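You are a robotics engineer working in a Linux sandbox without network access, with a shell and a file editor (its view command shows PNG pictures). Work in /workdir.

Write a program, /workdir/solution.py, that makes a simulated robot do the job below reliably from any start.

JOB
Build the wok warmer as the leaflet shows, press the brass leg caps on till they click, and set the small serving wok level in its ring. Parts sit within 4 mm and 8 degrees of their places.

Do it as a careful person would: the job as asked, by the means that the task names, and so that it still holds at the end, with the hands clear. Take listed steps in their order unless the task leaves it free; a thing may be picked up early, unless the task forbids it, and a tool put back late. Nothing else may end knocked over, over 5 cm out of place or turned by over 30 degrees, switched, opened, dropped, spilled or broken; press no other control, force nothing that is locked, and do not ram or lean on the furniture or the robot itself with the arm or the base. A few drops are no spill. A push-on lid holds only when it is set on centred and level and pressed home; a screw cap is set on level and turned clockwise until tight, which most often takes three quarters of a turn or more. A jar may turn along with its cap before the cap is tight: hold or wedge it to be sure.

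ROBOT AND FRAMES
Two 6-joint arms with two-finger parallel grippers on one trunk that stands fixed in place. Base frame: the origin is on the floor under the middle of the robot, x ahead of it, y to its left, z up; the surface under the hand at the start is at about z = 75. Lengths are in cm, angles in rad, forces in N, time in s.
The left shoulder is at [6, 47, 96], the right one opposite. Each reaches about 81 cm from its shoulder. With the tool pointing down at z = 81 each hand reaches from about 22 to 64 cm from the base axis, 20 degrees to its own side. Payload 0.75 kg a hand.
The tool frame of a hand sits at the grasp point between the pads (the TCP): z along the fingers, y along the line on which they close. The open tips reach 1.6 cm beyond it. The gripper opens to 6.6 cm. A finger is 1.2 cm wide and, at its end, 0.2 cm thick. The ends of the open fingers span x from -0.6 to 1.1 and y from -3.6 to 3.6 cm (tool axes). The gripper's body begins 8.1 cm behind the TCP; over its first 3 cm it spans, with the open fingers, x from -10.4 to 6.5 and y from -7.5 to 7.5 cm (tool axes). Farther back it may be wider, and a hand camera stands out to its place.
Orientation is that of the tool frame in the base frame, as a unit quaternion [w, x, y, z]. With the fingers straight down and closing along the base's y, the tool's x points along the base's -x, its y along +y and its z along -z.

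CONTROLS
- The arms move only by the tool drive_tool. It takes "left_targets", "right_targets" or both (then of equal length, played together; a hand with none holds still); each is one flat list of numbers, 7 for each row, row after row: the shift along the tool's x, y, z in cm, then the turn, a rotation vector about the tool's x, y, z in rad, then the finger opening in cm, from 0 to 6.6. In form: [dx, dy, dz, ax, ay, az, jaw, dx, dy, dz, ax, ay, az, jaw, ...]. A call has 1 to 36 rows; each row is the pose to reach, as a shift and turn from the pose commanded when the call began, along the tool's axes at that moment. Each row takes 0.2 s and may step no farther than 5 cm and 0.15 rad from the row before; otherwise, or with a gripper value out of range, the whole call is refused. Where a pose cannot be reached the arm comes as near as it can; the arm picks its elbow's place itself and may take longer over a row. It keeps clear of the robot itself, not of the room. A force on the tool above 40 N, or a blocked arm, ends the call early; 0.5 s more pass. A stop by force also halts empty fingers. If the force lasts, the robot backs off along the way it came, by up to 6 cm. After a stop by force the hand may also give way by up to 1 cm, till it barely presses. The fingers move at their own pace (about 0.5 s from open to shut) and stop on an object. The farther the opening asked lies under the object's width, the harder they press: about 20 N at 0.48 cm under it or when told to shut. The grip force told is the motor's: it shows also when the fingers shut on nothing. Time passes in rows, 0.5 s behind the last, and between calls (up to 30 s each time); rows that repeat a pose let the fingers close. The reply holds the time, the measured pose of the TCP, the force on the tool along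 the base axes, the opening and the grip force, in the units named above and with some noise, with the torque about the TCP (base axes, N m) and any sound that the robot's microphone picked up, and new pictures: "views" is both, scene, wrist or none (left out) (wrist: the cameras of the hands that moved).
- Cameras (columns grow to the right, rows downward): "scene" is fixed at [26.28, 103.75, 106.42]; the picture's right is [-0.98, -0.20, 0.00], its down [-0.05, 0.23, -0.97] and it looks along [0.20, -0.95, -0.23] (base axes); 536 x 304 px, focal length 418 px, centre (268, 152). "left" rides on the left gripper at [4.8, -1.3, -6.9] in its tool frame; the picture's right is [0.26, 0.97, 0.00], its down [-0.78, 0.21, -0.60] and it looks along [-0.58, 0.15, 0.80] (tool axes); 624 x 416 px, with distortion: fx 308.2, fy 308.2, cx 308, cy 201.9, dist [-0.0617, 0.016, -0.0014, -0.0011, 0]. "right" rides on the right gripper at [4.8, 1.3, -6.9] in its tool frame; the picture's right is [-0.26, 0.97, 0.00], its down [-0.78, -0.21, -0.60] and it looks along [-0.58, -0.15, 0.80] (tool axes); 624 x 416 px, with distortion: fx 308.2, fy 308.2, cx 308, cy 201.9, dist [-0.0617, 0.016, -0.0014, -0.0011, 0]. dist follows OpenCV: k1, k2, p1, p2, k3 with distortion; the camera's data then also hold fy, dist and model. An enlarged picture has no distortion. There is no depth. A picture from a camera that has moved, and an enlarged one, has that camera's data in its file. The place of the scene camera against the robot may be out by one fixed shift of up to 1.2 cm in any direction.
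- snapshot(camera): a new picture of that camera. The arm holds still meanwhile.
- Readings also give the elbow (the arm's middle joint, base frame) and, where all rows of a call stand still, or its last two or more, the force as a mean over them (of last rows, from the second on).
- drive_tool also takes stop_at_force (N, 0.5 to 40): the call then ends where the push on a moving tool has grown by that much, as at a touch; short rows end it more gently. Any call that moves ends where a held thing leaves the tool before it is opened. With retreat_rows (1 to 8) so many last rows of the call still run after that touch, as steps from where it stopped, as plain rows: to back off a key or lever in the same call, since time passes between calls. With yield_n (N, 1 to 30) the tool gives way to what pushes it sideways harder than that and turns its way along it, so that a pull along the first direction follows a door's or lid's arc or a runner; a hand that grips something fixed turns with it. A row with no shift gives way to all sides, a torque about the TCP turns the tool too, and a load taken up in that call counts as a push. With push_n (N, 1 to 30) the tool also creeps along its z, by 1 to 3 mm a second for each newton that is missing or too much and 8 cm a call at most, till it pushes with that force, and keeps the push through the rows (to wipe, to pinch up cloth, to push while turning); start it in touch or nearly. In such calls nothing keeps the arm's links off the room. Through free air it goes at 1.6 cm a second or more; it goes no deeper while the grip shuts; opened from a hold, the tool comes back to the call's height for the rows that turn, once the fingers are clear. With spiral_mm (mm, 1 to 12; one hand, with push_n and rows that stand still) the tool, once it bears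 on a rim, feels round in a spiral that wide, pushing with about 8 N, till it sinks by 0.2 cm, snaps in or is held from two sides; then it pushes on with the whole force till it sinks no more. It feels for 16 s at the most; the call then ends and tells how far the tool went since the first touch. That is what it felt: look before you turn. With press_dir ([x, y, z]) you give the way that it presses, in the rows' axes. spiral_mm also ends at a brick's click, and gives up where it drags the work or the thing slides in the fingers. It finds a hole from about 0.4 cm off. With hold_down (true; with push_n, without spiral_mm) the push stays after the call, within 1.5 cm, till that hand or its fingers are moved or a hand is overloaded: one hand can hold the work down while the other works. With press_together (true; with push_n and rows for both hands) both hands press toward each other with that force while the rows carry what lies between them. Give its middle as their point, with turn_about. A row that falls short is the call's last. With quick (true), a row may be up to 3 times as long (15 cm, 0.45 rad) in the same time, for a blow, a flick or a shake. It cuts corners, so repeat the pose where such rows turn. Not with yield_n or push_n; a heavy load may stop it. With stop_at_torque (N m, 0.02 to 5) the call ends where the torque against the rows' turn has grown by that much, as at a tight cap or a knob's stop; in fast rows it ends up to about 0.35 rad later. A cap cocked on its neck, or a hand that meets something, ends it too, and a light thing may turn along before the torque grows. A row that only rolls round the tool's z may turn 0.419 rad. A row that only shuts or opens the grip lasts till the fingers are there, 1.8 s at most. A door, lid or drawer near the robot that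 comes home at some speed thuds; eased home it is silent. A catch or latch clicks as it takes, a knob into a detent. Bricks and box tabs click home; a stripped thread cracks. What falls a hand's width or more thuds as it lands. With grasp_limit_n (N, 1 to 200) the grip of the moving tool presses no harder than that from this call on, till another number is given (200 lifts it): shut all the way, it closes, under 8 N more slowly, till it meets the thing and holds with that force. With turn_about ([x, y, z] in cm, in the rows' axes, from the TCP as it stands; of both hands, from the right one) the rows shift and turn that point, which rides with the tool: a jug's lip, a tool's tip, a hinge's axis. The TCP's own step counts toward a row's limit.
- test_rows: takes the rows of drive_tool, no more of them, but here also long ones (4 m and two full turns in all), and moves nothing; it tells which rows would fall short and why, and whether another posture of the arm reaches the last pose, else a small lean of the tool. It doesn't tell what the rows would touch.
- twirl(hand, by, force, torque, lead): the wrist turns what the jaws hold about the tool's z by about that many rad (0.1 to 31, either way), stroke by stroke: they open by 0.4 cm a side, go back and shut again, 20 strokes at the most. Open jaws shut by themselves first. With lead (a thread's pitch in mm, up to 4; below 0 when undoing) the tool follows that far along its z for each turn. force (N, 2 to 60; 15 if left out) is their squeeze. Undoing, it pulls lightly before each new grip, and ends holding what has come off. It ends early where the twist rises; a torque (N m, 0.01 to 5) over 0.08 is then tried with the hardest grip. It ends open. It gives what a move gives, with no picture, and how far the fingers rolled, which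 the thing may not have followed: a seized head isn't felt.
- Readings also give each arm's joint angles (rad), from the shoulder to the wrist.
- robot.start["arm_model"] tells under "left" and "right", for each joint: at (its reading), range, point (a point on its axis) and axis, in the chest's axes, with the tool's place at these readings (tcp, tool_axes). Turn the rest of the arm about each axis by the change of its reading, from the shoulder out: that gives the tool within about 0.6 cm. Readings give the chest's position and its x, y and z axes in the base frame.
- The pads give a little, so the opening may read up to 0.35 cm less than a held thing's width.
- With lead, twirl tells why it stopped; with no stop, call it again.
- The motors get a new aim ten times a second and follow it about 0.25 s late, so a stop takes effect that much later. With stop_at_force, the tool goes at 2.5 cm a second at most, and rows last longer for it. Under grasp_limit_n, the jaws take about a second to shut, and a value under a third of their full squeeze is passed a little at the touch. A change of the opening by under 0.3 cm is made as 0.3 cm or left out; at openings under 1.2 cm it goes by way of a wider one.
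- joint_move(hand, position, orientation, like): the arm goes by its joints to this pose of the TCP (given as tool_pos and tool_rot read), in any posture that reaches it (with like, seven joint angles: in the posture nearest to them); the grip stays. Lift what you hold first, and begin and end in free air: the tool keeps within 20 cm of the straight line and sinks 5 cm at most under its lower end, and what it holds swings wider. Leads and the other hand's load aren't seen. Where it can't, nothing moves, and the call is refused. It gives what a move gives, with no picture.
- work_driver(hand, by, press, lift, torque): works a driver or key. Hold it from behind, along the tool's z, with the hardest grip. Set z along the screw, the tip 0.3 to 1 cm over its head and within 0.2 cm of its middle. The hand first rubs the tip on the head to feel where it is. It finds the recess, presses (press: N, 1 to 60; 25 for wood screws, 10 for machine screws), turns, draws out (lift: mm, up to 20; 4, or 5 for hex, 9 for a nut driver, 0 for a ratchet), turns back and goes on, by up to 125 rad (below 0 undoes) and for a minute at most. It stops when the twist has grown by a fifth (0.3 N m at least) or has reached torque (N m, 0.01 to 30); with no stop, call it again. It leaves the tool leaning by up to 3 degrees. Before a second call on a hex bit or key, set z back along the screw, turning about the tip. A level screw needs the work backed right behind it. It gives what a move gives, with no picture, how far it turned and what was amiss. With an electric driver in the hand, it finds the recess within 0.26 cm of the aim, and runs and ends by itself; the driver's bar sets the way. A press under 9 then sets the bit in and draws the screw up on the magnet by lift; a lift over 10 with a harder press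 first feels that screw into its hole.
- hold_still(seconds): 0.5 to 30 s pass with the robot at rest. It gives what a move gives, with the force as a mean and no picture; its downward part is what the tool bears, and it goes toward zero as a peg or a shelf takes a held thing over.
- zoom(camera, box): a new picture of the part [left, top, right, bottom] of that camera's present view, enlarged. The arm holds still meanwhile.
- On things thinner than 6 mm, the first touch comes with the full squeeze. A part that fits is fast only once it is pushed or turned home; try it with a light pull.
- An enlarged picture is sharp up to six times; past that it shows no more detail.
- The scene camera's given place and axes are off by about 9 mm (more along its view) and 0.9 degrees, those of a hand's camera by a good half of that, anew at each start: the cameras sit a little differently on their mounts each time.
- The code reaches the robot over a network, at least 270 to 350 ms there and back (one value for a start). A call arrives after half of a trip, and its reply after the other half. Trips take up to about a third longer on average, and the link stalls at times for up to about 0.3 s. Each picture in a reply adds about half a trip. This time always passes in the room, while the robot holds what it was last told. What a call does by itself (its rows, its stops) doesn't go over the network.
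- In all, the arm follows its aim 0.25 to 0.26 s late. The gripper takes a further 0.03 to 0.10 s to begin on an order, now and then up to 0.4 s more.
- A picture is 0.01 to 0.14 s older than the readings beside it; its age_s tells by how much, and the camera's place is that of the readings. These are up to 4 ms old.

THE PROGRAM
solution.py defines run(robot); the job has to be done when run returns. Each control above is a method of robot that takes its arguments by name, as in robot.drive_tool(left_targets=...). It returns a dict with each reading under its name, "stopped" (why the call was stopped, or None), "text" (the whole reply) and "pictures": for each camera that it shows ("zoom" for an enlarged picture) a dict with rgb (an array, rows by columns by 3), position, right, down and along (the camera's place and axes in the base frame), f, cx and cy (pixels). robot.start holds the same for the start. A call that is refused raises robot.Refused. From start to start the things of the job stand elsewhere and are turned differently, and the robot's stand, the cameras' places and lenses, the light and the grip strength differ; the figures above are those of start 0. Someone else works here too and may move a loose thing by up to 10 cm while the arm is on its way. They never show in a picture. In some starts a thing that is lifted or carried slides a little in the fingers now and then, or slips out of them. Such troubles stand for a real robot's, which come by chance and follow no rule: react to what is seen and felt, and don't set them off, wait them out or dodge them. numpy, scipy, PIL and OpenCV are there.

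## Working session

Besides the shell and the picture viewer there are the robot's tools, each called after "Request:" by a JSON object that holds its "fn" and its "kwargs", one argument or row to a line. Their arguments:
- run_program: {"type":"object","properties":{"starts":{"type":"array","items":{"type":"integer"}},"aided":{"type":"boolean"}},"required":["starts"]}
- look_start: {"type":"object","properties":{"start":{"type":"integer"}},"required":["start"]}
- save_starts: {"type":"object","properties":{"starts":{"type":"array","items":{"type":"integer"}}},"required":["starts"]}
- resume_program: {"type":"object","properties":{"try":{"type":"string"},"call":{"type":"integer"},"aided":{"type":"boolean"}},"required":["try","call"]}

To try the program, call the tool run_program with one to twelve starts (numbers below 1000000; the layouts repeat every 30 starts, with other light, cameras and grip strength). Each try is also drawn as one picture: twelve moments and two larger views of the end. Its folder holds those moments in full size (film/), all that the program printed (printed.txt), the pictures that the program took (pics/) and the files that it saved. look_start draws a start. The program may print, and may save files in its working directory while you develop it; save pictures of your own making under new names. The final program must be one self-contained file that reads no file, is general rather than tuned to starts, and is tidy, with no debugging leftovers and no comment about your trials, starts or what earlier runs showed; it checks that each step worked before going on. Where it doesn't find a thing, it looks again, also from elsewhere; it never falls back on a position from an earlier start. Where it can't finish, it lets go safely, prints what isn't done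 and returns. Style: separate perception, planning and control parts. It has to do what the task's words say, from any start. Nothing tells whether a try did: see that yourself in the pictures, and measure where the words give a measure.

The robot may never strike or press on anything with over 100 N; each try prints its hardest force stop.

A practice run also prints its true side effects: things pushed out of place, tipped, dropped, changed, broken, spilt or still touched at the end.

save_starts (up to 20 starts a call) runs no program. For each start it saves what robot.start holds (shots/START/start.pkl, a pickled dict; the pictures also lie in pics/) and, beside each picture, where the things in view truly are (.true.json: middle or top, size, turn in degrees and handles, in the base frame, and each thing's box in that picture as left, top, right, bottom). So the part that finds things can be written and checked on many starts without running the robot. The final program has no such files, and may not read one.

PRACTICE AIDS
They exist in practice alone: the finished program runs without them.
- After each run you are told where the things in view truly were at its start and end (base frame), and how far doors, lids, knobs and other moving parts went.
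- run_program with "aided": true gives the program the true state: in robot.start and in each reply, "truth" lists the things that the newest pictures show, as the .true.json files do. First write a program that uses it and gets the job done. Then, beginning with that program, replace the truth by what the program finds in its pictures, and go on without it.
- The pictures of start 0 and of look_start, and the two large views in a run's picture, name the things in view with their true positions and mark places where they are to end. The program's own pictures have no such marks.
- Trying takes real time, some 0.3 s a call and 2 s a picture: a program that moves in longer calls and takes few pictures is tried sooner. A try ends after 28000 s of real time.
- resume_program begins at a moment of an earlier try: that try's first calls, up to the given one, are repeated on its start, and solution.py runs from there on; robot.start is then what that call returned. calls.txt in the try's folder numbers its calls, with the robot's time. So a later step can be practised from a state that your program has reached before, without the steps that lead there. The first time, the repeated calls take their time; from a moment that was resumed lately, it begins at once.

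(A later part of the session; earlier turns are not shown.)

```bash
cd /workdir/src; cat 72_grips.py 74_planner.py
```

```text
# ----------------------------------------------------------------------------
# Planning: ways to hold each part, and the choice among them
# ----------------------------------------------------------------------------

def pinch(pitch, bite):
    """A hand in the x-z plane whose pads meet at the origin, `bite` behind the tips."""
    return turn_y(np.pi - pitch) @ shift(-Hand.TIP_X, 0, bite - Hand.TIP_Z)


def graze(pitch):
    """A hand in the x-z plane whose fingertips just touch z = 0."""
    return raised(pinch(pitch, 0), 0.52 * abs(np.sin(pitch)))


class Grips:
    """Tool poses in a part's frame with their costs; each may be turned by any of the part's symmetries.

    Rough ones are only good for shifting a part that lies on its side. `shallow` grips are for a flat part on the floor: the fingertips have to be down on the floor as they shut.
    """

    HOVER = 0.25

    def __init__(self, shape, width, opening, choices, shallow=False):
        self.shape, self.width, self.opening, self.shallow = shape, width, opening, shallow
        self.release = min(width + 1.2, opening)
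        self.poses, self.costs = (np.array([choice[k] for choice in choices]) for k in (0, 1))
        self.rough = np.array([any(choice[2:]) for choice in choices])


def grips_across(shape, heights, bites, rooms, others=()):
    """Across a turned part; earlier heights, bites and amounts of room between the fingers are the better ones."""
    pitches = np.radians(np.r_[0:60:10, 60:180:15])
    choices = [(shift(z=height) @ pinch(pitch, bite), 0.3 * i + 0.5 * j + 0.6 * min(pitch ** 2, 2), False)
               for i, height in enumerate(heights) for j, bite in enumerate(bites) for pitch in np.r_[pitches, -pitches[1:]]]
    return [Grips(shape, 2 * shape.radius, min(2 * shape.radius + room, Hand.WIDEST),
                  [(T, cost + 2.5 * k, rough) for T, cost, rough in choices + list(others)]) for k, room in enumerate(rooms)]


def ring_grips(hand):
    return [(turn_z(a) @ shift(7.07) @ turn_z(side * np.pi / 2) @ hand(pitch), 3 * a ** 2 + 2 * pitch ** 2)
            for a in (0, -0.2, 0.2, -0.4, 0.4) for side in (-1, 1) for pitch in np.radians(np.arange(-45, 46, 15))]


def any_way(shape):
    """Rough grips on a small part that lies on its side."""
    return [(pose(shape.middle) @ turn_y(np.pi / 2) @ turn_z(a) @ pinch(pitch, bite), 7 - bite + abs(np.sin(2 * a)), True)
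            for a in np.arange(16) * np.pi / 8 for pitch in (0, 0.3, 0.6, 0.8) for bite in (0.45, 0.25)]


GRIPS = {
    HOLDER: grips_across(HOLDER, (1.7, 2.0, 1.3), (0.6,), (1.0,)),
    CELL: grips_across(CELL, (3.1, 3.3, 2.6, 1.7), (0.5,), (1.4,)),
    COLLAR: grips_across(COLLAR, (0.75, 0.9, 0.45), (0.5,), (1.0,)),
    LEG: grips_across(LEG, (6.6, 7.1, 6.0, 4.8, 3.4, 2.0), (0.9, 0.3, 0.15), (1.8, 0.8)),
    CAP: grips_across(CAP, (0.75, 0.9, 0.6), (0.5, 0.25), (1.5, 0.8), any_way(CAP)),
    PLATE: [Grips(PLATE, 2 * Plate.HALF_THICK, 2.0,
                  [(shift(x, 0, 4.7) @ pinch(pitch, 0.9), 0.6 * abs(x) + 0.6 * pitch ** 2)
                   for x in (0, -1.2, 1.2, -2.4, 2.4) for pitch in np.radians(np.arange(-70, 71, 10))]),
            Grips(PLATE, 2 * Plate.HALF_THICK, 1.3,
                  [(shift(x, 0, z) @ pinch(pitch, 0.7), 4 + 0.6 * pitch ** 2) for pitch in np.radians(np.arange(-120, 121, 5))
                   for x, z in ((0, 4.9), (-2.4, 4.7), (2.4, 4.7), (-2.9, 5.0), (2.9, 5.0), (-2.9, 3.5), (2.9, 3.5))]),
            Grips(PLATE, Plate.HEIGHT, Hand.WIDEST,
                  [(pose(PLATE.middle) @ turn_x(np.pi / 2) @ turned @ shift(z=-Plate.HALF_THICK) @ graze(pitch), 2 + 2 * pitch ** 2)
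                   for turned in turns_about_z(2) for pitch in np.radians(np.arange(-55, 56, 5))], shallow=True)],
    RING: [Grips(RING, 3.66, 5.2, ring_grips(lambda pitch: shift(z=0.3) @ pinch(pitch, 0.9))),
           Grips(RING, 3.66, 5.2, [(T, cost + 3) for T, cost in ring_grips(graze)], shallow=True)],
    WOK: [Grips(WOK, 0.3, 3.0,
                [(turn_z(a) @ shift(7.75, 0, 4.27) @ turn_y(0.46) @ turn_z(side * np.pi / 2) @ pinch(pitch, 0.9), 4 * pitch ** 2)
                 for a in np.radians(np.arange(40, 141, 10)) for side in (-1, 1) for pitch in (0, -0.3, 0.3, -0.6, 0.6)])],
}
PRESSES = Grips(CAP, 0.0, 0.0,
                [(shift(z=CAP.height) @ turn_y(np.pi - pitch) @ shift(-Hand.TIP_X - 0.45 * np.sign(pitch), 0, -Hand.TIP_Z), 8 * pitch)
                 for pitch in np.radians(np.arange(0, 41, 10))])
NUDGES = Grips(BASE, 0.0, 0.0, [(turned @ graze(pitch), abs(pitch) + abs(turned[0, 0]))
                                for turned in turns_about_z(8) for pitch in (0, 0.3, 0.6, -0.3)], shallow=True)
SOCKET_GRIPS = Grips(BASE, 2 * Base.SOCKET[1], 3.1,
                     [(shift(x, y, Base.FLOOR + height) @ turn_z(azimuth((-x, -y)) + a) @ shift(-outward) @ pinch(pitch, 0.5),
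                       5 * (height - 0.8) + 5 * outward + 0.3 * a ** 2)
                      for x, y in Base.SOCKETS for height in (0.8, 1.0, 1.2) for outward in (0, 0.2, 0.35)
                      for a in np.linspace(-0.8, 0.8, 9) for pitch in np.radians(np.arange(0, 51, 10))])


class Options:
    """What each grip costs an arm on a part at pose T. Clearances are worked out only when they matter."""

    BACK, LIFT, LEAST_GAP = 4.0, 3.0, 0.12

    def __init__(self, arm, grips, T, obstacles, opening):
        self.arm, self.grips, self.obstacles, self.opening = arm, grips, obstacles, opening
        self.tools = T @ grips.shape.symmetries[None] @ grips.poses[:, None]
        slack = np.min([arm.chain.slack(tools) for tools in
                        (self.tools, self.tools @ shift(z=-self.BACK), raised(self.tools, self.LIFT))], 0)
        q = arm.chain.joints(self.tools)
        self.costs = np.where(slack > 0.03, q[..., 3] ** 2 + 0.15 * q[..., 5] ** 2 + 0.15 / np.maximum(slack, 0.03), np.inf)
        within = np.isfinite(self.costs)
        self.hovering = raised(self.tools, Grips.HOVER * grips.shallow)
        over_floor = obstacles.over_floor(apply(self.hovering[within], Hand.corners(opening)))
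        self.costs[within] += np.where(over_floor > self.LEAST_GAP, 0, np.inf)
        self.checked = np.zeros(self.costs.shape, bool)

    def best_tool(self, grip):
        return self.tools[grip, self.costs[grip].argmin()]

    def settled(self, grip):
        """Whether the cost of this grip is final; if not, it gets nearer to that."""
        key = grip, self.costs[grip].argmin()
        if self.checked[key]:
            return True
        gap, T = np.inf, self.hovering[key]
        for passed in [T @ shift(z=-back) for back in (0, 1.5, self.BACK, 7)] + [raised(T, 1.5), raised(T, 4)]:
            if gap > self.LEAST_GAP:
                gap = min(gap, self.obstacles.hand(passed, self.opening))
        self.costs[key] += 0.25 / gap if gap > self.LEAST_GAP else np.inf
        self.checked[key] = True
        return False


def best_grip(costs, *ends, below=np.inf):
    """The cheapest grip that serves at all the ends, and its cost; None if there is none `below` that cost."""
    while True:
        totals = costs + sum(end.costs.min(1) for end in ends)
        grip = totals.argmin()
        if totals[grip] >= below:
            return None, np.inf
        if all([end.settled(grip) for end in ends]):
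            return grip, totals[grip]
# ----------------------------------------------------------------------------
# Planning: how a part gets to its place, and the base within reach
# ----------------------------------------------------------------------------

RING_LEVEL = Base.FLOOR + 7.8

# The leaflet's steps in their order: for each kind of part, how deep it goes in and its poses on the base.
DESIGN = {
    HOLDER: (0.6, [shift(z=Base.FLOOR)]),
    CELL: (2.3, [shift(z=Base.FLOOR + 0.3)]),
    COLLAR: (0.9, [shift(z=Base.FLOOR + 0.3 + CELL.height - 0.9)]),
    PLATE: (1.06, [raised(T, Base.FLOOR) for T in Base.SLOTS]),
    LEG: (1.2, [shift(x, y, Base.FLOOR) for x, y in Base.SOCKETS]),
    RING: (1.6, [shift(z=RING_LEVEL)]),
    CAP: (1.0, [shift(x, y, RING_LEVEL + RING.height) for x, y in Base.SOCKETS]),
    WOK: (1.0, [shift(z=RING_LEVEL + RING.height - 0.92)]),
}


@dataclass
class Transfer:
    """One arm meets a part at tool pose `start` and leaves it at tool pose `end`; it carries it to a place, or else pushes it."""

    arm: Arm
    thing: Thing
    grips: Grips
    start: np.ndarray
    end: np.ndarray
    place: Place
    cost: float


@dataclass
class Drag:
    """One arm grips a socket at tool pose `start` and draws the base along `way`."""

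    arm: Arm
    start: np.ndarray
    way: np.ndarray
    length: float


class Planner:
    def __init__(self, rig, world):
        self.rig, self.world = rig, world
        self.random = np.random.default_rng(0)

    def shuffled(self, grips, setbacks):
        return grips.costs + 0.5 * setbacks * self.random.random(len(grips.costs))

    def places(self, shape):
        """Where the parts of this shape belong; those farthest from the parts board come first.

        The last slot is one that runs toward that side, because in such a one a fallen plate can be set right.
        """
        mouth, poses = DESIGN[shape]
        places = [Place(T, mouth, self.world.base) for T in poses]
        places.sort(key=lambda place: -level_distance(place.pose[:3, 3], self.rig.right.chain.shoulder))
        return places[::2] + places[1:2] if shape is PLATE else places

    def is_vacant(self, place, shape):
        return all(level_distance(place.pose[:3, 3], thing.pose[:3, 3]) > 1.5 for thing in self.world.all_of(shape) if thing.mounted)

    def free_spots(self, thing):
        """Clear, flat spots: one handy for each arm, and one for both."""
        span = [board.pose[1, 3] for board in self.world.boards]
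        spots = grid(np.arange(self.world.front + 5, self.world.back - 10, 1.5), np.arange(min(span) - 10, max(span), 1.5), (0,))
        spots[:, 2] = self.world.floor(spots)
        room = thing.shape.size + 1.5
        flat = np.ptp(self.world.floor(spots[:, None] + circle(room, 12)[0]), axis=1) == 0
        clear = self.world.obstacles(thing).tree.query(spots + 0.5 * UP)[0] > room + 1
        spots = spots[flat & clear]
        strains = [np.abs(level_distance(spots, arm.chain.shoulder) - 44) for arm in self.rig.arms]
        return [spots[strain.argmin()] for strain in (*strains, np.maximum(*strains)) if len(spots)]

    def stopovers(self, thing):
        """Places where the part may be set down to be taken afresh: in its sockets or slots, or on a free spot."""
        shape = thing.shape
        places = [place for place in (self.places(shape) if shape in (LEG, PLATE) else [])
                  if all(level_distance(place.pose[:3, 3], other.centre) > 1.5 for other in self.world.all_of(shape))]
        if shape is PLATE:
            places += [Place(place.local @ shape.resting(turn_y(a)), place.mouth, place.base)
                       for place in places for a in (-np.pi / 2, np.pi / 2)]
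        restings = {LEG: LEG.lying(), PLATE: PLATE.lying(), RING: list(turns_about_z(16)[:4]), WOK: WOK.standing()}
        return places + [Place(pose(spot) @ resting) for spot in self.free_spots(thing)
                         for resting in restings.get(shape) or shape.restings()]

    def transfer(self, thing, goal, setbacks=0):
        """The next move of a part toward its goal, by way of as few stopovers as will do; None if there is no way.

        After setbacks the grips are shuffled, so that one that has failed isn't tried over and over.
        """
        obstacles = self.world.obstacles(thing)
        costs = {grips: self.shuffled(grips, setbacks) for grips in GRIPS[thing.shape]}

        def options(T, open_wide=True):
            return [Options(arm, grips, T, obstacles, grips.opening if open_wide else grips.release)
                    for grips in costs for arm in self.rig.arms]

        def cheapest(firsts, stations):
            best = None
            for place, seconds, onward in stations:
                for first, second in zip(firsts, seconds):
                    usable = ~first.grips.rough | (tilt_of(place.pose) > 1)
                    grip, cost = best_grip(np.where(usable, costs[first.grips] + onward, np.inf), first, second,
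                                           below=best.cost if best else np.inf)
                    if grip is not None:
                        best = Transfer(first.arm, thing, first.grips, first.best_tool(grip), second.best_tool(grip), place, cost)
            return best

        starts, stations = options(aligned(thing)), [(goal, options(goal.pose, open_wide=False), 0.0)]
        move = cheapest(starts, stations)
        if move or all(best_grip(start.grips.costs, start)[0] is None for start in starts):
            return move
        spare = [(place, options(place.pose)) for place in self.stopovers(thing)]
        while stations and not move:
            onward = [cheapest(there, stations) for _, there in spare]
            stations = [(*stopover, 20 + step.cost) for stopover, step in zip(spare, onward) if step]
            spare = [stopover for stopover, step in zip(spare, onward) if not step]
            move = cheapest(starts, stations)
        return move

    def ways_out(self, thing, obstacles):
        """Level shifts that would take a part into the open, the best first."""
        cloud, found = thinned(thing.cloud, 150), []
        lengths = np.arange(0.5, 6.1, 0.5)
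        for angle in np.arange(20) * np.pi / 10 + self.random.random():
            shifts = lengths[:, None] * heading(angle)
            crowding = np.exp(-obstacles.tree.query(cloud + shifts[:, None])[0] / 0.8).mean(1)
            scores = crowding + 0.7 * np.maximum.accumulate(crowding) + 0.004 * lengths + (lengths < 2)
            best = (scores + ~self.world.contains(thing.centre + 1.5 * shifts)).argmin()
            found.append((scores[best], shifts[best]))
        return [way for _, way in sorted(found, key=lambda pair: pair[0])[:12]]

    def nudge(self, thing):
        """A push with the shut fingertips that gets a part out of a corner; None if there is none."""
        others, everything = self.world.obstacles(thing), self.world.obstacles()
        cloud = thing.cloud
        low, high = cloud[:, 2].min(), cloud[:, 2].max()
        for way in self.ways_out(thing, others):
            axes = frame(thing.centre * (1, 1, 0), UP, way)
            local = apply(inverse(axes), cloud)
            for side, level in grid(np.array([0, -0.45, 0.45, -0.85, 0.85]) * local[:, 1].max(), (low, max(high - 0.45, low))):
                met = local[(np.abs(local[:, 1] - side) < 0.6) & (local[:, 2] > level)]
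                for arm in self.rig.arms if len(met) else ():
                    options = Options(arm, NUDGES, axes @ shift(met[:, 0].min() - 0.9, side, level), everything, 0.0)
                    grip, _ = best_grip(NUDGES.costs, options)
                    if grip is not None:
                        start = options.best_tool(grip)
                        path = straight(start, pose(way + 0.9 * unit(way)) @ start, 0.5)
                        clear = [arm.chain.slack(T) > 0.02 and others.hand(raised(T, Grips.HOVER), 0.0) > 0.05 for T in path]
                        count = np.logical_and.accumulate(clear).sum()
                        if count > 4:
                            return Transfer(arm, thing, NUDGES, start, path[count - 1], None, 0.0)
        return None

    def outlet(self, hold, goals):
        """A move of the held part, just as it sits in the hand: to one of the goals, else back, else to any free spot."""
        thing, grips = hold.thing, hold.grips
        held = Grips(thing.shape, grips.width, grips.opening, [(inverse(hold.in_hand), 0.0)], grips.shallow)
        as_it_is = [Place(pose(spot + height * UP) @ thing.shape.resting(turned @ thing.pose)) for height in (0, 0.7, 1.5, 3)
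                    for spot in self.free_spots(thing) for turned in turns_about_z(8)]
        obstacles = self.world.obstacles(thing)
        for place in goals + ([hold.origin] + self.stopovers(thing)) * (hold.deliveries < 4) + as_it_is:
            ends = Options(hold.arm, held, place.pose, obstacles, grips.release)
            if best_grip(held.costs, ends)[0] is not None:
                return Transfer(hold.arm, thing, grips, hold.arm.pose, ends.best_tool(0), place, 0.0)
        raise Trouble(f"there is no place to put the {thing.shape.name} down")

    def press(self, cap, setbacks=0):
        """The arm that is to press the cap with its shut fingertips, and its tool pose at the touch."""
        found = []
        for arm in self.rig.arms:
            options = Options(arm, PRESSES, cap.pose, self.world.obstacles(cap), 0.0)
            grip, cost = best_grip(self.shuffled(PRESSES, 4 * setbacks), options)
            if grip is not None:
                found.append((cost, arm, options.best_tool(grip)))
        if not found:
            raise Trouble("no hand can reach a cap to press it")
        return min(found, key=lambda choice: choice[0])[1:]

    def awkwardness(self, centres):
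        """How badly a base at these centres lies for the arms."""
        left, right = (level_distance(centres, arm.chain.shoulder) for arm in self.rig.arms)
        return np.maximum(right - 53, 0) + 0.5 * np.maximum(left - 55, 0)

    def draws(self, centre, room):
        """(arm, way, ends) of the straight draws of the base from here. An arm is strong only toward its shoulder."""
        for arm in self.rig.arms:
            for angle in azimuth(arm.chain.shoulder - centre) + np.linspace(-0.36, 0.36, 7):
                lengths = np.arange(1, 15)
                ends = centre + lengths[:, None] * heading(angle)
                clear = np.logical_and.accumulate(room(ends) > np.minimum(0.9, room(centre[None]) - 0.1) + 0.05 * lengths)
                if clear[1]:
                    yield arm, heading(angle), ends[clear][1:]

    def drag(self, setbacks=0):
        """The next draw that brings the base nearer to the arms, or None if none is worth while."""
        base = self.world.base
        centre, points = base.pose[:3, 3], self.world.obstacles(base).points
        tree = cKDTree(points[level_distance(points, centre) > Base.RADIUS - 0.5, :2])

        def room(centres):
            return np.minimum(tree.query(centres[:, :2])[0], centres[:, 0] - self.world.front + 1) - Base.RADIUS

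        choices = []
        for arm, way, ends in self.draws(centre, room):
            for end in ends:
                later = [self.awkwardness(second).min() + 1.5 for _, _, second in self.draws(end, room)]
                cost = min([self.awkwardness(end), *later]) + 0.1 * self.awkwardness(end)
                choices.append((cost, arm, way, level_distance(end, centre)))
        options = {arm: Options(arm, SOCKET_GRIPS, base.pose, self.world.obstacles(), SOCKET_GRIPS.opening) for arm in self.rig.arms}
        tools = base.pose @ SOCKET_GRIPS.poses
        for cost, arm, way, length in sorted(choices, key=lambda choice: choice[0]):
            if cost > 1.1 * self.awkwardness(centre) - 2.2:
                break
            leading = unit((tools[:, :3, 3] - centre) * (1, 1, 0)) @ way
            usable = (leading > 0.4) & (arm.chain.slack(pose(length * way) @ tools) > 0.05)
            grip, _ = best_grip(self.shuffled(SOCKET_GRIPS, setbacks) + np.where(usable, 6 * (1 - leading), np.inf), options[arm])
            if grip is not None:
                return Drag(arm, tools[grip], way, length)
        return None


def like(goal, T, shape):
    """Of the poses in which the shape looks as it does at `goal`, the one nearest to T."""
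    if shape.FOLD == Turned.FOLD:
        return frame(goal[:3, 3], goal[:3, 2], T[:3, 0])
    return max(goal @ shape.symmetries, key=lambda same: same[:3, 0] @ T[:3, 0])


def aligned(thing):
    """The thing's pose; a round part is turned so that its x axis points up the slope."""
    if thing.shape.FOLD < Turned.FOLD or tilt_of(thing.pose) < 0.05:
        return thing.pose
    return frame(thing.pose[:3, 3], thing.pose[:3, 2], UP)
```

```bash
cd /workdir/src; cat 75_scout.py 76_inspector.py
```

```text
# ----------------------------------------------------------------------------
# Looking round: where to put the cameras, and what they tell of the world
# ----------------------------------------------------------------------------

class Scout:
    """Moves the hand cameras about and keeps the world up to date."""

    def __init__(self, rig, world):
        self.rig, self.world = rig, world
        self.calibration = Calibration(arm.chain for arm in rig.arms)
        self.relief = np.full(4, 0.2)

    def travel(self, arm, poses):
        """Takes the hand to the first of these poses that it finds a way to; if it is hemmed in, it rises first."""
        router = Router(self.world, arm)
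        path = next(filter(None, map(router.route, poses)), None)
        if not path and poses and router.clearance(arm.q) < Router.MARGIN:
            jaw, arm.jaw = arm.jaw, min(arm.jaw, arm.opening)
            arm.move([router.above(arm.q, 6)], pace=0.3)
            arm.jaw = jaw
            path = next(filter(None, map(router.route, poses)), None)
        if not path:
            raise Trouble(f"the {arm.side} arm finds no way")
        arm.move(path)

    def go(self, arm, poses):
        """Takes the open hand to the first of these poses that is in the clear."""
        if not self.world.is_loaded(arm):
            arm.jaw = Hand.WIDEST
        self.travel(arm, list(islice(filter(Router(self.world, arm).allows, poses), 12)))

    def park(self, arm):
        if np.linalg.norm(difference(arm.pose, rest_pose(arm.chain))) > 3:
            self.go(arm, [rest_pose(arm.chain)])

    def stances(self, arm, target, distance, facing=None, pitch=0.1):
        """Poses from which the arm's camera sees the target, the nearest to the wish first."""
        radial = azimuth(target - arm.chain.shoulder)
        facing = radial if facing is None else facing
        changes = grid((0, 4, 9, 15), np.linspace(-1.5, 1.5, 11), np.linspace(-0.8, 0.8, 9))
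        order = np.argsort(((changes / (6, 0.6, 0.3)) ** 2).sum(1))
        return (view_pose(arm.chain, target, distance + d, facing + f, pitch + p) for d, f, p in changes[order])

    def look_at(self, arm, target, distance, **wish):
        self.go(arm, self.stances(arm, np.asarray(target, float), distance, **wish))
        return self.rig.look(arm)

    def sight_base(self, arm, view):
        """Finds the base in a fresh view and learns from it about the arm."""
        world, fits = self.world, []
        believed = world.base.pose if world.base else np.eye(4)
        if self.calibration.sightings:
            doubt = self.calibration.doubt(arm.chain, arm.q)
            if np.linalg.norm(doubt[:3]) < 1.5:
                fits.append(world.fit_base(view, believed, doubt))
        if not fits or fits[0].support < 0.55:
            fits += find_base(view, world.assembly(), yaw_of(believed))
        fits = [fit for fit in fits if fit.support > 0.42 and fit.seen > 0.55]
        if not fits:
            return False
        fit = best_of(fits)
        self.calibration.add(arm.chain, arm.q, fit)
        world.place_base(quarter_near(self.calibration.base_pose(), believed))
        if not any(plate.mounted for plate in world.all_of(PLATE)):
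            self.find_open_side(relief(view, quarter_near(fit.pose, world.base.pose), world.solids(world.base)))
        return True

    def find_open_side(self, seen):
        """Turns the base so that its open side is the one that has looked most even."""
        self.relief = np.where(np.isnan(seen), self.relief, 0.6 * self.relief + 0.4 * seen)
        quarters = self.relief.argmin() - Base.OPEN
        self.relief = np.roll(self.relief, -quarters)
        self.world.place_base(self.world.base.pose @ turn_z(quarters * np.pi / 2))

    def seek_base(self, arm):
        """Looks where the base was seen last, then all over the middle of the table."""
        places = [self.world.base.pose[:2, 3]] if self.world.base else []
        for x, y in places + [(48, 8), (40, -2), (40, 20), (56, 0), (56, 18), (46, -14), (46, 30)]:
            self.go(arm, self.stances(arm, np.array([x, y, TABLE]), 33))
            if self.sight_base(arm, self.rig.look(arm, margin=0.5)):
                return
        raise Trouble("the base is nowhere to be seen")

    def calibrate(self, arm, count):
        """Looks at the base from the stances of which least is known."""
        self.seek_base(arm)
        choices = grid((21, 26, 33), np.linspace(-1.8, 1.8, 9), np.linspace(-0.5, 0.55, 6), (230, 390))
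        for _ in range(count):
            target = self.world.base.centre
            radial = azimuth(target - arm.chain.shoulder)
            poses = np.array([view_pose(arm.chain, target, d, radial + f, p, (u, 115)) for d, f, p, u in choices])
            joints = arm.chain.joints(poses)
            doubts = [np.linalg.norm(self.calibration.doubt(arm.chain, q)[:3]) if slack > 0.1 else np.inf
                      for q, slack in zip(joints, arm.chain.slack(poses))]
            self.go(arm, poses[np.argsort(np.abs(np.array(doubts) - 1.0))])
            choices = choices[~(np.abs(joints - arm.q).max(1) < 0.35)]
            if not self.sight_base(arm, self.rig.look(arm, margin=0.3)):
                self.seek_base(arm)

    def refine(self, thing, views, twists, count=4):
        """Fits a thing, near where it is believed to be, to the views that show it best."""
        points, solids = thinned(thing.cloud, 40), self.world.solids(thing)
        merits = [view.shows(points).mean() ** 2 / np.linalg.norm(view.eye - thing.centre) for view in views]
        best = [views[k] for k in np.argsort(merits)[::-1][:count] if merits[k] > 0.3 * max(merits)]
        return fit_shape(thing.shape, best or views[:1], thing.pose, twists, solids)

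    def search(self, shape, views, centre, reach, restings, count=1):
        """Up to `count` things of this shape, not known yet, that the views show within `reach` of the centre."""
        cell = 0.28 + shape.size / 45
        places = grid(*[np.arange(-r, r, cell) + c for c, r in zip(centre, np.broadcast_to(reach, 2))], (TABLE,))
        places = places[self.world.contains(places)]
        if not isinstance(shape, Board):
            places[:, 2] = self.world.floor(places)
            for other in self.world.things:
                if isinstance(other.shape, Turned):
                    places = places[level_distance(places, other.centre) > 0.8 * other.shape.radius + 0.3]
        scores = np.array([sweep(shape, resting, views, places, cell) for resting in restings])
        found = []
        for k in peaks(places, scores.max(0) - 0.11, 1.5 * shape.size, count + 2):
            tilt = 0.003 if isinstance(shape, Board) else min(0.12, 0.4 / shape.size)
            likely = np.argsort(-scores[:, k])[:10 if shape in (RING, WOK) else 3]
            fit = best_of([self.refine(Thing(shape, pose(places[k]) @ restings[i]), views,
                                       freedom((0.4, 0.4, 0.25), (tilt, tilt, 0.1))) for i in likely])
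            if fit.support > 0.3 and self.world.has_room_for(Thing(shape, fit.pose)):
                found.append((fit.support * scores[:, k].max(), Thing(shape, fit.pose)))
        return [thing for _, thing in sorted(found, key=lambda pair: -pair[0])[:count]]

    def look_round(self, arm, centre, offsets, facing):
        return [self.look_at(arm, (*(centre[:2] + offset), TABLE + 1), 28, facing=facing + 0.02 * offset[1])
                for offset in np.array(offsets, float)]

    def find_board(self, arm, shape, side):
        """Looks over the board that lies to this side of the base; gives the views."""
        front, back = self.world.front, self.world.back
        centre, views = np.array([(front + back) / 2, self.world.base.pose[1, 3] + 28 * side]), []
        reach = (back - front) / 2 - shape.half[0] + 3, 16
        for offsets in ([(-15, -8), (-15, 8), (4, 8), (4, -8)], [(-6, 0), (12, 0), (-6, 16 * side), (-6, -16 * side)]):
            views += self.look_round(arm, centre, offsets, -0.15 * side)
            found = self.search(shape, views, centre, reach, shape.standing())
            if found:
                T = found[0].pose
                self.world.boards.append(Thing(shape, levelled(T)))
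                return views
        raise Trouble(f"the {shape.name} is nowhere to be seen")

    def take_stock(self, views, board, wanted):
        """Adds the things on and round a board that are still missing; tells whether all are there now."""
        for shape, count in wanted.items():
            for rack in {PLATE: PLATE_RACKS, LEG: LEG_RACKS}.get(shape, []):
                thing = Thing(shape, board.pose @ rack)
                if all(level_distance(other.centre, thing.centre) > 2 for other in self.world.all_of(shape)):
                    if self.refine(thing, views, freedom(0.15, 0.015)).support > 0.25:
                        self.world.things.append(thing)
            for restings in (shape.standing(), shape.restings()):
                missing = count - len(self.world.all_of(shape))
                if missing > 0:
                    self.world.things += self.search(shape, views, board.pose[:2, 3], board.shape.half + 11, restings, missing)
        return all(len(self.world.all_of(shape)) >= count for shape, count in wanted.items())

    def find_clutter(self, views):
        """Strongly coloured stuff on the bare table, such as cloth, which the fingers are to keep out of."""
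        cells = grid(np.arange(self.world.front, self.world.back, 0.5), np.arange(-70, 60, 0.5), (TABLE + 0.5,))
        cells = cells[self.world.floor(cells, 1.5) == TABLE]
        cells = cells[self.world.obstacles().tree.query(cells)[0] > 1.2]
        coloured, shown = np.zeros((2, len(cells)))
        for view in views:
            pixels = view.project(cells)[None]
            colours = sample(view.colours(1.6), pixels)[0]
            shown += view.is_free(pixels)[0]
            coloured += view.is_free(pixels)[0] & (colours @ GREEN > 0.25)
        cells = cells[(coloured > 1) & (coloured == shown)]
        self.world.clutter = np.vstack([cells, cells + UP])

    def survey(self):
        """Finds the boards and all parts but the caps; gives the views of the parts board."""
        (left, right), world = self.rig.arms, self.world
        views = self.find_board(right, PARTS_BOARD, -1)
        board = world.boards[0]
        centre, (length, width) = board.pose[:3, 3], board.shape.half
        world.front, world.back, world.right = centre[0] - length - 4, centre[0] + length + 4, centre[1] - width - 14
        for offsets, facing in (([(13, -9), (14, 5), (-3, -17), (-5, 15)], 0.2), ([(-18, 0), (0, 0), (17, -13), (15, 13)], 0.6),
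                                ([(-16, -18), (-16, 18), (5, 22), (5, -22), (19, 0)], -0.3)):
            views += self.look_round(right, centre, offsets, facing)
            if self.take_stock(views, board, {CELL: 1, COLLAR: 1, HOLDER: 1, PLATE: 3, LEG: 4}):
                break
        self.find_clutter(views)
        self.park(right)
        wok_views = self.find_board(left, WOK_BOARD, 1)
        board = world.boards[1]
        world.left = board.pose[1, 3] + board.shape.half[1] + 8
        for offsets in ([(-10, 0), (10, 0)], [(-10, -15), (10, -15), (0, 15)]):
            wok_views += self.look_round(left, board.pose[:3, 3], offsets, -0.1)
            if self.take_stock(wok_views, board, {RING: 1, WOK: 1}):
                break
        world.unknown_top = TABLE
        return views
# ----------------------------------------------------------------------------
# Looking closely: at a part before it is taken, and at its place while it goes in
# ----------------------------------------------------------------------------

class Lost(Trouble):
    """A thing is not where it was believed to be."""

    def __init__(self, thing):
        super().__init__(f"the {thing.shape.name} is not where it was")
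        thing.lost = True


class Inspector:
    """Measures single things from close by."""

    ASTRAY = freedom(0.3, (0.008, 0.008, 0.015))  # how far the base may seem off in a calibrated view
    UNMODELLED = freedom(0.02, 0.002)

    def __init__(self, rig, world, scout):
        self.rig, self.world, self.scout = rig, world, scout

    def nearest_arm(self, point):
        return min(self.rig.arms, key=lambda arm: level_distance(point, arm.chain.shoulder))

    def close_view(self, arm, thing):
        return self.rig.enlarge(arm, thing.cloud, 1.2) if thing.shape.size < 2 else self.rig.look(arm)

    def inspect(self, arm, thing):
        """Sharpens the pose of a thing from where the hand waits to take it."""
        view = self.close_view(arm, thing)
        tilt = 0.08 if 0.1 < tilt_of(thing.pose) < 3.0 else 0.012
        twists = freedom((0.3, 0.3, 0.2), (tilt, tilt, 0.05), pivot=thing.centre, origin=thing.pose[:3, 3])
        fit = fit_shape(thing.shape, [view], thing.pose, twists, self.world.solids(thing))
        if fit.support < 0.42:
            raise Lost(thing)
        thing.pose = fit.pose
        return fit

    def study(self, thing):
        """Finds out exactly how a thing lies; tells whether it is there at all."""
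        shape, arm, solids = thing.shape, self.nearest_arm(thing.centre), self.world.solids(thing)
        points = thinned(thing.cloud, 40)
        self.scout.park(self.rig.other(arm))
        self.scout.go(arm, (T for most in (0.1, 0.35, 1.0) for T in self.scout.stances(arm, thing.centre, 16 + 1.5 * shape.size)
                            if hidden(solids, (T @ arm.chain.mount)[:3, 3], points).mean() <= most))
        view = self.close_view(arm, thing)
        guesses = [thing.pose @ pose(shape.middle) @ turned @ pose(-shape.middle) for turned in shape.lookalikes()]
        tilt = max(0.15 / shape.size ** 0.5, 0.08)
        fit = best_of([fit_shape(shape, [view], T, freedom(0.25, tilt, pivot=thing.centre, origin=T[:3, 3]), solids)
                       for T in guesses])
        cloud = apply(fit.pose, shape.cloud)
        sunk = (self.world.floor(cloud, -0.4) - cloud[:, 2]).max()
        thing.pose, thing.studied = raised(fit.pose, np.clip(sunk, 0, 0.5)), True
        return fit.support > (0.6 if shape is CAP else 0.42)

    def confirm(self, shape, views, near, reach, restings, count):
        """Adds what the views suggest and a close look bears out, until the world has `count` things of this shape."""
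        missing = count - len(self.world.all_of(shape))
        for thing in self.scout.search(shape, views, near[:2], reach, restings, missing + 2):
            if len(self.world.all_of(shape)) < count:
                self.world.things.append(thing)
                if not self.study(thing):
                    self.world.things.remove(thing)
        return len(self.world.all_of(shape)) >= count

    def find(self, shape, near, count):
        """Looks in ever wider circles round a point until the world has `count` things of this shape."""
        world, views = self.world, []
        for reach, offsets in ((14, [(-7, -6), (-7, 6), (6, -6), (6, 6)]), (32, grid((-16, 0, 16), (-20, 0, 20))),
                               (70, grid((-12, 10), (-56, -38, 38, 56)))):
            spots = np.clip(near[:2] + np.array(offsets), (world.front + 4, world.right + 6), (world.back - 6, world.left - 6))
            for spot in sorted(np.unique(spots, axis=0), key=lambda spot: spot[1]):
                arm = self.nearest_arm(spot)
                self.scout.park(self.rig.other(arm))
                views.append(self.scout.look_at(arm, (*spot, TABLE + 1), 28))
            if (self.confirm(shape, views, near, reach, shape.restings(), count)
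                    or self.confirm(shape, views, near, 14, shape.leanings(), count)):
                return
        raise Trouble(f"a {shape.name} is nowhere to be seen")

    def watch(self, arm, thing, goal, end, anew):
        """Sets the arm's camera to see the thing go to its goal, while the other hand works at tool pose `end`.

        With `anew` it looks from another side than it does now.
        """
        worker, shape = self.rig.other(arm), thing.shape
        points = apply(raised(goal, 1.0), thinned(shape.cloud, 30))
        target = 0.6 * points.mean(0) + 0.4 * self.world.base.centre
        radial = azimuth(target - arm.chain.shoulder)
        poses = np.array([view_pose(arm.chain, target, distance + shape.size / 2, radial + facing, pitch) for distance, facing, pitch
                          in grid((23, 28, 34), np.linspace(-1.5, 1.5, 13), (0, 0.3, 0.55, 0.8))])
        busy = np.vstack([arm_balls(worker.chain, q) for q in worker.chain.joints(np.array(
            [worker.pose, end, raised(end, 3), end @ shift(z=-Options.BACK)]))])
        solids = moved(raised(end, 1.0), Hand.solids(worker.opening)) + self.world.solids(thing)
        own_ray, last_ray = (unit((T @ chain.mount)[:3, 3] - target) for T, chain in ((end, worker.chain), (arm.pose, arm.chain)))
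        choices = []
        for T in poses[arm.chain.slack(poses) > 0.1]:
            q, eye = arm.chain.joints(T), (T @ arm.chain.mount)[:3, 3]
            if balls_gap(arm_balls(arm.chain, q), busy) > 3.0:
                ray = unit(eye - target)
                alike = 1.2 * (ray @ own_ray) ** 2 + 3 * anew * (ray @ last_ray) ** 2
                choices.append((3 * hidden(solids, eye, points).mean() + alike + ray[2] ** 2 + (abs(ray @ end[:3, 1]) - 0.6) ** 2
                                + np.linalg.norm(eye - target) / 25 + 0.1 * np.abs(q - arm.q).max(), T))
        self.scout.go(arm, [T for _, T in sorted(choices, key=lambda choice: choice[0])])

    def overview(self, arm, thing):
        """A picture that the base, all on it and the thing just fill."""
        return self.rig.enlarge(arm, np.vstack([other.cloud for other in self.world.things if other.mounted or other is thing]), 0.8)

    def anchor(self, views):
        """Sets the cameras of these views right by the base in them."""
        world = self.world
        fits = [world.fit_base(view, world.base.pose, self.ASTRAY) for view in views]
        best = best_of(fits)
        if best.support < 0.4 or best.count < 60:
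            raise Lost(world.base)
        slip = difference(best.pose, world.base.pose)
        if np.linalg.norm(slip[:2]) > 0.5 or abs(slip[5]) > 0.025:
            world.place_base(levelled(best.pose))
        for view, fit in zip(views, fits):
            information = np.linalg.inv(self.ASTRAY @ self.ASTRAY.T)
            if fit.support > 0.4:
                view.correct(world.base.pose @ inverse(fit.pose))
                information += fit.information
            spread = np.linalg.inv(information) + self.UNMODELLED ** 2
            view.play = transfer(world.base.pose[:3, 3], view.eye) @ np.linalg.cholesky(spread)

    def gauge(self, thing, views, twists):
        """Measures a thing near its believed pose, and farther afield only if it doesn't show well there."""
        best = None
        for scale in (1, 3, 8):
            fit = fit_shape(thing.shape, views, thing.pose, scale * twists, self.world.solids(thing))
            if best is None or fit.support > best.support + 0.04:
                best = fit
            if best.support > 0.66:
                break
        thing.pose = best.pose
        return best
```

```bash
cd /workdir/src; cat 80_worker.py 90_job.py
```

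```text
# ----------------------------------------------------------------------------
# Control: taking parts, setting them in, pressing caps and drawing the base
# ----------------------------------------------------------------------------

def fits_grip(arm, width):
    """Whether the fingers stand as they do on something this wide."""
    return max(width - 0.45, 0.08) < arm.opening < width + 0.3


def is_at(thing, place, height=0.33, slant=0.11):
    miss = difference(thing.pose, like(place.pose, thing.pose, thing.shape))
    return np.linalg.norm(miss[:2]) < 0.34 and -0.33 < miss[2] < height and np.linalg.norm(miss[3:]) < slant


class Worker:
    """Carries out the planner's moves, checking each of them."""

    TIPS = np.array([Hand.TIP_X, 0.0, Hand.TIP_Z - 0.5])

    def __init__(self, rig, world, scout, inspector):
        self.rig, self.world, self.scout, self.inspector = rig, world, scout, inspector

    def enter(self, arm, T, way, least):
        """Takes the hand to a pose in the clear, at least so far from T along `way`; the other hand makes room if need be."""
        router = Router(self.world, arm)
        doorway = router.doorway(T, way, least)
        spare = min(balls_gap(arm_balls(arm.chain, q), router.other) for q in arm.chain.joints(np.array([T, doorway])))
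        path = router.route(doorway) if spare > 3 else None
        if path:
            return arm.move(path)
        self.scout.park(self.rig.other(arm))
        self.scout.travel(arm, [Router(self.world, arm).doorway(T, way, least)])

    def leave(self, arm, way, least):
        arm.slide(Router(self.world, arm).doorway(arm.pose, way, least))

    def face(self, arm, T, opening):
        """Brings the open hand to just behind the pose T."""
        arm.jaw = opening
        self.enter(arm, T, -T[:3, 2], Options.BACK)
        arm.slide(T @ shift(z=-Options.BACK))

    def approach(self, arm, T):
        """Goes on to the pose T, carefully enough to tell if the fingers are held up."""
        arm.slide(T @ shift(z=-2.4))
        arm.settle(T @ shift(z=-1.7), self.TIPS)
        arm.creep(T @ shift(z=-0.8), self.TIPS)
        if arm.settle(T, self.TIPS, within=0.22, blocked=0.7) > 0.45:
            self.leave(arm, -T[:3, 2], Options.BACK)
            raise Trouble("a finger has met something")

    def clasp(self, arm, T, grips):
        """Goes on to the pose T and shuts the hand."""
        self.approach(arm, raised(T, Grips.HOVER * grips.shallow))
        if grips.shallow:
            arm.push(raised(T, -0.15), -3 * UP)
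        arm.grip(0)
        if not fits_grip(arm, grips.width):
            self.let_go(arm, grips.opening)
            raise Trouble("the fingers have shut on the wrong thing")

    def let_go(self, arm, opening):
        arm.relax()
        arm.grip(opening)
        self.world.hold = None
        self.leave(arm, -arm.pose[:3, 2], Options.BACK)

    def draw(self, drag):
        """Slides the base over the table by one of its sockets."""
        arm, base = drag.arm, self.world.base
        grip = inverse(base.pose) @ drag.start
        self.scout.park(self.rig.other(arm))
        self.face(arm, drag.start, SOCKET_GRIPS.opening)
        fit = self.world.fit_base(self.rig.look(arm), base.pose, freedom(0.3, 0.01))
        if fit.support < 0.38:
            raise Lost(base)
        self.clasp(arm, fit.pose @ grip, SOCKET_GRIPS)
        origin, force, gone = arm.pose, 9.0, 0.0
        while gone < drag.length - 0.8 and force < 30 and arm.opening > 1.5:
            spin = turn_z(yaw_of(arm.pose) - yaw_of(origin))
            ahead = pose(origin[:3, 3] + (gone + 0.5) * drag.way, (spin @ origin)[:3, :3])
            if arm.push(ahead, force * drag.way):
                break
            step = (arm.pose[:3, 3] - origin[:3, 3]) @ drag.way - gone
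            gone, force = gone + step, force + (2 if step < 0.7 else -1.5 if step > 1.5 else 0)
        self.world.place_base(pose((arm.pose - origin)[:3, 3] * (1, 1, 0)) @ base.pose)
        base.lost = True
        self.let_go(arm, SOCKET_GRIPS.opening)

    def meet(self, move):
        """Brings the hand before a part; gives the move's first tool pose as a look from there corrects it."""
        thing, believed = move.thing, move.thing.pose
        self.face(move.arm, move.start, move.grips.opening)
        self.inspector.inspect(move.arm, thing)
        return like(thing.pose, believed, thing.shape) @ inverse(believed) @ move.start

    def nudge(self, move):
        arm, thing = move.arm, move.thing
        start = pose(self.meet(move)[:3, 3], move.start[:3, :3])
        self.approach(arm, raised(start, Grips.HOVER))
        for T in straight(start, start @ inverse(move.start) @ move.end, 0.9):
            if arm.push(T, -2 * UP) or level_distance(arm.pose[:3, 3], T[:3, 3]) > 1.0:
                break
        thing.pose, thing.lost = pose((arm.pose - start)[:3, 3]) @ thing.pose, True
        arm.relax()
        self.leave(arm, UP, 3.0)

    def take(self, move):
        arm, thing, grips = move.arm, move.thing, move.grips
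        start = self.meet(move)
        self.clasp(arm, start, grips)
        racked = thing.shape in (LEG, PLATE) and np.ptp(thing.cloud[:, 2]) > 5.4
        self.world.hold = Hold(arm, thing, grips, inverse(start) @ thing.pose, Place(thing.pose, 1.2 * racked))
        arm.slide(raised(arm.pose, 1.6), pace=0.15)
        self.leave(arm, UP, 1.5)

    def feel(self):
        """Makes sure that the held part is still between the fingers."""
        hold = self.world.hold
        hold.follow()
        if not fits_grip(hold.arm, hold.grips.width):
            raise Trouble(f"the {hold.thing.shape.name} has slipped")

    def watch(self, place, anew):
        hold, end = self.world.hold, self.tool_at(place)
        self.inspector.watch(self.rig.other(hold.arm), hold.thing, end @ hold.in_hand, end, anew)

    def measure(self, place, looseness, thorough=False):
        """Finds out how the part sits in the hand. Over the base the other hand looks too; from two sides if `thorough`."""
        self.feel()
        hold = self.world.hold
        arm, thing, watcher = hold.arm, hold.thing, self.rig.other(hold.arm)
        earlier = []
        if thorough and place.base:
            earlier, then = [self.inspector.overview(watcher, thing)], arm.pose
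            self.watch(place, anew=True)
        views = [self.rig.look(arm)]
        if place.base:
            views += [self.inspector.overview(watcher, thing)] + earlier
            self.inspector.anchor(views)
        for view in earlier:
            view.correct(arm.pose @ inverse(then))
        hold.follow()
        twists = freedom((0.25, 0.2, 0.25), (0.03, 0.08, 0.03), arm.pose, pivot=apply(arm.pose, self.TIPS), origin=thing.pose[:3, 3])
        if self.inspector.gauge(thing, views, looseness * twists).support < 0.35:
            if place.base:
                raise Trouble(f"the {thing.shape.name} can't be made out in the hand")
            hold.follow()
        hold.in_hand = inverse(arm.pose) @ thing.pose

    def tool_at(self, place):
        """The tool pose that has the held part at its place; where room is short, the part may stay a little aslant."""
        hold = self.world.hold
        arm, thing, obstacles = hold.arm, hold.thing, self.world.obstacles(hold.thing)
        goal = like(place.pose, thing.pose, thing.shape)
        slant = np.cross(goal[:3, 2], thing.pose[:3, 2])
        slant *= min(1, min(0.12, 0.3 / thing.shape.size) / (np.linalg.norm(slant) + 1e-9))
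        for share in (0, 0.5, 1):
            T = twisted(goal, np.r_[0, 0, 0, share * slant]) @ inverse(hold.in_hand)
            if arm.chain.slack(T) > -0.03 and obstacles.hand(T, arm.opening) > -0.1 - Grips.HOVER * hold.grips.shallow:
                return T
        raise Trouble(f"the {thing.shape.name} sits badly in the hand")

    def lower(self, place, hover, heights=()):
        """Brings the part exactly to `hover` over its place, then down by steps; tells how high the hand stays."""
        hold, end = self.world.hold, self.tool_at(place)
        arm, point, lever = hold.arm, hold.in_hand[:3, 3], max(3.3, hold.thing.shape.size)
        if hover:
            arm.settle(raised(end, hover), point, lever)
        for height in heights:
            arm.creep(raised(end, height), point, lever, free=height > place.mouth)
        return (apply(arm.pose, point) - apply(end, point))[2]

    def line_up(self, place):
        """Brings the part to just over its place."""
        arm, end = self.world.hold.arm, self.tool_at(place)
        arm.slide(raised(end, max(arm.pose[2, 3] - end[2, 3], place.mouth + 1.8)))
        arm.slide(raised(end, place.mouth + 1.3))
        self.lower(place, place.mouth + 0.75)

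    def thread(self, place):
        """Lowers the part a little way into its counterpart; tells whether all of its underside has gone in."""
        self.measure(place, 0.5, thorough=True)
        self.lower(place, place.mouth + 0.4, place.mouth + np.array([0.12, -0.2, -0.55]))
        self.measure(place, 0.4)
        thing = self.world.hold.thing
        levels = apply(like(place.pose, thing.pose, thing.shape), thing.shape.cloud)[:, 2]
        to_go = (thing.cloud[:, 2] - levels)[levels < levels.min() + 0.05]
        return to_go.max() < place.mouth - 0.15 and is_at(thing, place, place.mouth)

    def seat(self, place):
        """Takes the part down the rest of the way; tells whether the hand got there. A cap slides down its pin by itself."""
        arm, end = self.world.hold.arm, self.tool_at(place)
        if self.world.hold.thing.shape is CAP and place.base:
            self.lower(place, None, [0.3])
            arm.relax()
            return self.lower(place, None) < 0.7
        height = self.lower(place, None, [-0.1])
        for force in (3, 7):
            if height > 0.12:
                arm.push(end, -force * UP)
                height = self.lower(place, None)
        return height < 0.3

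    def lift(self, height):
        arm = self.world.hold.arm
        arm.relax()
        arm.slide(raised(arm.pose, height), pace=0.15)

    def insert(self, place):
        for _ in range(3):
            self.measure(place, 1.0)
            self.line_up(place)
            if self.thread(place) and self.seat(place):
                return
            self.lift(place.mouth + 1.8 - self.lower(place, None))
        raise Trouble(f"the {self.world.hold.thing.shape.name} does not go in")

    def deliver(self, move):
        """Sets the held part down at the place of the move."""
        hold, place = self.world.hold, move.place
        arm, thing = hold.arm, hold.thing
        hold.deliveries += 1
        self.feel()
        self.enter(arm, move.end, UP, place.mouth + 2.5)
        self.feel()
        if place.base:
            self.watch(place, anew=False)
        if place.mouth:
            self.insert(place)
        else:
            self.line_up(place)
            self.lower(place, None, [0.3, -0.1])
        hold.follow()
        self.let_go(arm, hold.grips.release)

    def check(self, move, slant):
        """Makes sure that the part has stayed in its place without the hand."""
        thing = move.thing
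        views = [self.rig.look(move.arm), self.inspector.overview(self.rig.other(move.arm), thing)]
        self.inspector.anchor(views)
        if self.inspector.gauge(thing, views, freedom(0.15, 0.03)).support < 0.4:
            raise Lost(thing)
        if not is_at(thing, move.place, slant=slant):
            raise Trouble(f"the {thing.shape.name} has not stayed in its place")
        thing.pose, thing.mounted = like(move.place.pose, thing.pose, thing.shape), True

    def press(self, arm, T):
        """Presses down with the shut fingertips from the tool pose T, ever harder, until it clicks."""
        world, tip, clicks = self.world, np.array([Hand.TIP_X, 0.0, Hand.TIP_Z]), self.rig.clicks
        self.face(arm, T, 0.0)
        fit = world.fit_base(self.rig.look(arm), world.base.pose, Inspector.ASTRAY)
        if fit.support < 0.4:
            raise Lost(world.base)
        T = fit.pose @ inverse(world.base.pose) @ T
        arm.slide(raised(T, 1.3))
        arm.settle(raised(T, 0.7), tip)
        for height in (0.3, -0.1):
            arm.creep(raised(T, height), tip, free=False)
        target = apply(T, tip)
        for force in range(4, 29, 3):
            drift = apply(arm.pose, tip) - target
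            if self.rig.clicks > clicks or np.linalg.norm(drift) > 0.8:
                break
            T = shift(-0.7 * drift[0], -0.7 * drift[1]) @ T
            if arm.push(T, -force * UP):
                break
        arm.relax()
        self.leave(arm, UP, 2.0)

    def back_off(self):
        """Takes a hand that has run into trouble up into the clear. A part that has slipped is looked for along the way that it came."""
        hold = self.world.hold
        hold.follow()
        if fits_grip(hold.arm, hold.grips.width):
            hold.arm.relax()
            return self.leave(hold.arm, UP, 1.5)
        came = (hold.thing.pose - hold.origin.pose)[:3, 3] * (1, 1, 0)
        hold.thing.pose, hold.thing.lost = pose(-unit(came) * min(np.linalg.norm(came) / 2, 6)) @ hold.thing.pose, True
        self.let_go(hold.arm, hold.grips.opening)
# ----------------------------------------------------------------------------
# The job
# ----------------------------------------------------------------------------

class Unfinished(Exception):
    """A step has failed time after time."""


class Job:
    TRIES = 10

    def __init__(self, robot):
        self.rig, self.world = Rig(robot), World()
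        self.scout = Scout(self.rig, self.world)
        self.inspector = Inspector(self.rig, self.world, self.scout)
        self.planner = Planner(self.rig, self.world)
        self.worker = Worker(self.rig, self.world, self.scout, self.inspector)
        self.setbacks = 0

    def persist(self, step, *arguments):
        """Repeats a step until it has gone through, each time setting right first what the last try has left."""
        for self.setbacks in range(self.TRIES):
            try:
                self.set_right()
                return step(*arguments)
            except (Trouble, self.rig.robot.Refused) as trouble:
                reason = self.note(trouble)
        raise Unfinished(reason)

    def note(self, trouble):
        return str(trouble)

    def set_right(self):
        """Takes a loaded hand into the clear and finds what is lost."""
        world = self.world
        if world.hold:
            self.worker.back_off()
        if world.base and world.base.lost:
            self.calibrate(self.rig.other(world.hold.arm) if world.hold else self.inspector.nearest_arm(world.base.centre), 0)
        for thing in [thing for thing in world.things if thing.lost]:
            world.things.remove(thing)
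            self.inspector.find(thing.shape, thing.centre, len(world.all_of(thing.shape)) + 1)

    def calibrate(self, arm, count):
        self.scout.park(self.rig.other(arm))
        self.scout.calibrate(arm, count)

    def survey(self):
        self.scout.park(self.rig.left)
        self.world.forget_parts()
        views, centre = self.scout.survey(), self.world.boards[0].centre
        if not self.inspector.confirm(CAP, views, centre, PARTS_BOARD.half + 11, CAP.restings(), 4):
            self.inspector.find(CAP, centre, 4)

    def bring_base_near(self):
        for _ in range(4):
            drag = self.planner.drag(self.setbacks)
            if drag is None or self.setbacks > 3:
                return
            self.worker.draw(drag)
            self.scout.seek_base(drag.arm)

    def get_ready(self):
        left, right = self.rig.arms
        for arm, count in ((left, 8), (right, 7), (left, 0)):
            self.persist(self.calibrate, arm, count)
        self.persist(self.survey)
        self.persist(self.bring_base_near)
        for arm, count in ((left, 0), (right, 4)):
            self.persist(self.calibrate, arm, count)

    def candidates(self, shape, place):
        """The loose parts that may go to a place, known well enough to be taken; one that lies there already comes first."""
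        world = self.world
        if not world.loose(shape):
            self.inspector.find(shape, world.boards[shape in (RING, WOK)].centre, len(world.all_of(shape)) + 1)
        for thing in world.loose(shape):
            if not thing.studied and (tilt_of(thing.pose) > 0.1 or shape is WOK) and not self.inspector.study(thing):
                raise Lost(thing)
        centre = apply(place.pose, shape.middle)
        return [thing for thing in world.loose(shape) if np.linalg.norm(thing.centre - centre) < 2.5] or world.loose(shape)

    def next_move(self, shape, place):
        """The cheapest move toward the place; stray parts are cleared away before those that are still in their racks."""
        things = self.candidates(shape, place)
        moves = [self.planner.transfer(thing, place, self.setbacks) for thing in things]
        if any(moves):
            return min(filter(None, moves), key=lambda move: (not move.thing.studied, move.cost))
        nudge = next(filter(None, map(self.planner.nudge, things)), None)
        if nudge:
            self.worker.nudge(nudge)
        for thing in things:
            thing.lost = True
        raise Trouble(f"no hand can bring a {shape.name} to its place")

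    def mount(self, shape, place):
        for _ in range(3):
            hold = self.world.hold
            if hold:
                move = self.planner.outlet(hold, [place] * (hold.deliveries < 2))
            else:
                move = self.next_move(shape, place)
                self.worker.take(move)
            self.worker.deliver(move)
            if move.place is place:
                self.worker.check(move, slant=0.11 if self.setbacks < 3 else 0.135)
                return move.thing
        raise Trouble(f"the {shape.name} gets no nearer to its place")

    def press(self, cap, clicks):
        self.worker.press(*self.planner.press(cap, self.setbacks))
        if self.rig.clicks == clicks:
            raise Trouble("a cap has not clicked")

    def build(self):
        for shape in DESIGN:
            for place in self.planner.places(shape):
                if self.planner.is_vacant(place, shape):
                    clicks = self.rig.clicks
                    thing = self.persist(self.mount, shape, place)
                    if shape is CAP:
                        self.persist(self.press, thing, clicks)

    def finish(self):
        """Puts down what a hand still holds, and takes both hands away."""
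        for _ in range(3):
            with suppress(Trouble, self.rig.robot.Refused):
                if self.world.hold:
                    self.worker.back_off()
                if self.world.hold:
                    self.worker.deliver(self.planner.outlet(self.world.hold, []))
                for arm in self.rig.arms:
                    self.scout.park(arm)
                return

    def undone(self):
        missing = {shape: len(poses) - sum(thing.mounted for thing in self.world.all_of(shape)) for shape, (_, poses) in DESIGN.items()}
        return ", ".join(f"{shape.name} ({count})" for shape, count in missing.items() if count)


def run(robot):
    job = Job(robot)
    try:
        job.get_ready()
        job.build()
    except Unfinished as reason:
        print(f"Not finished, because {reason}. Not mounted: {job.undone()}.")
    job.finish()
```

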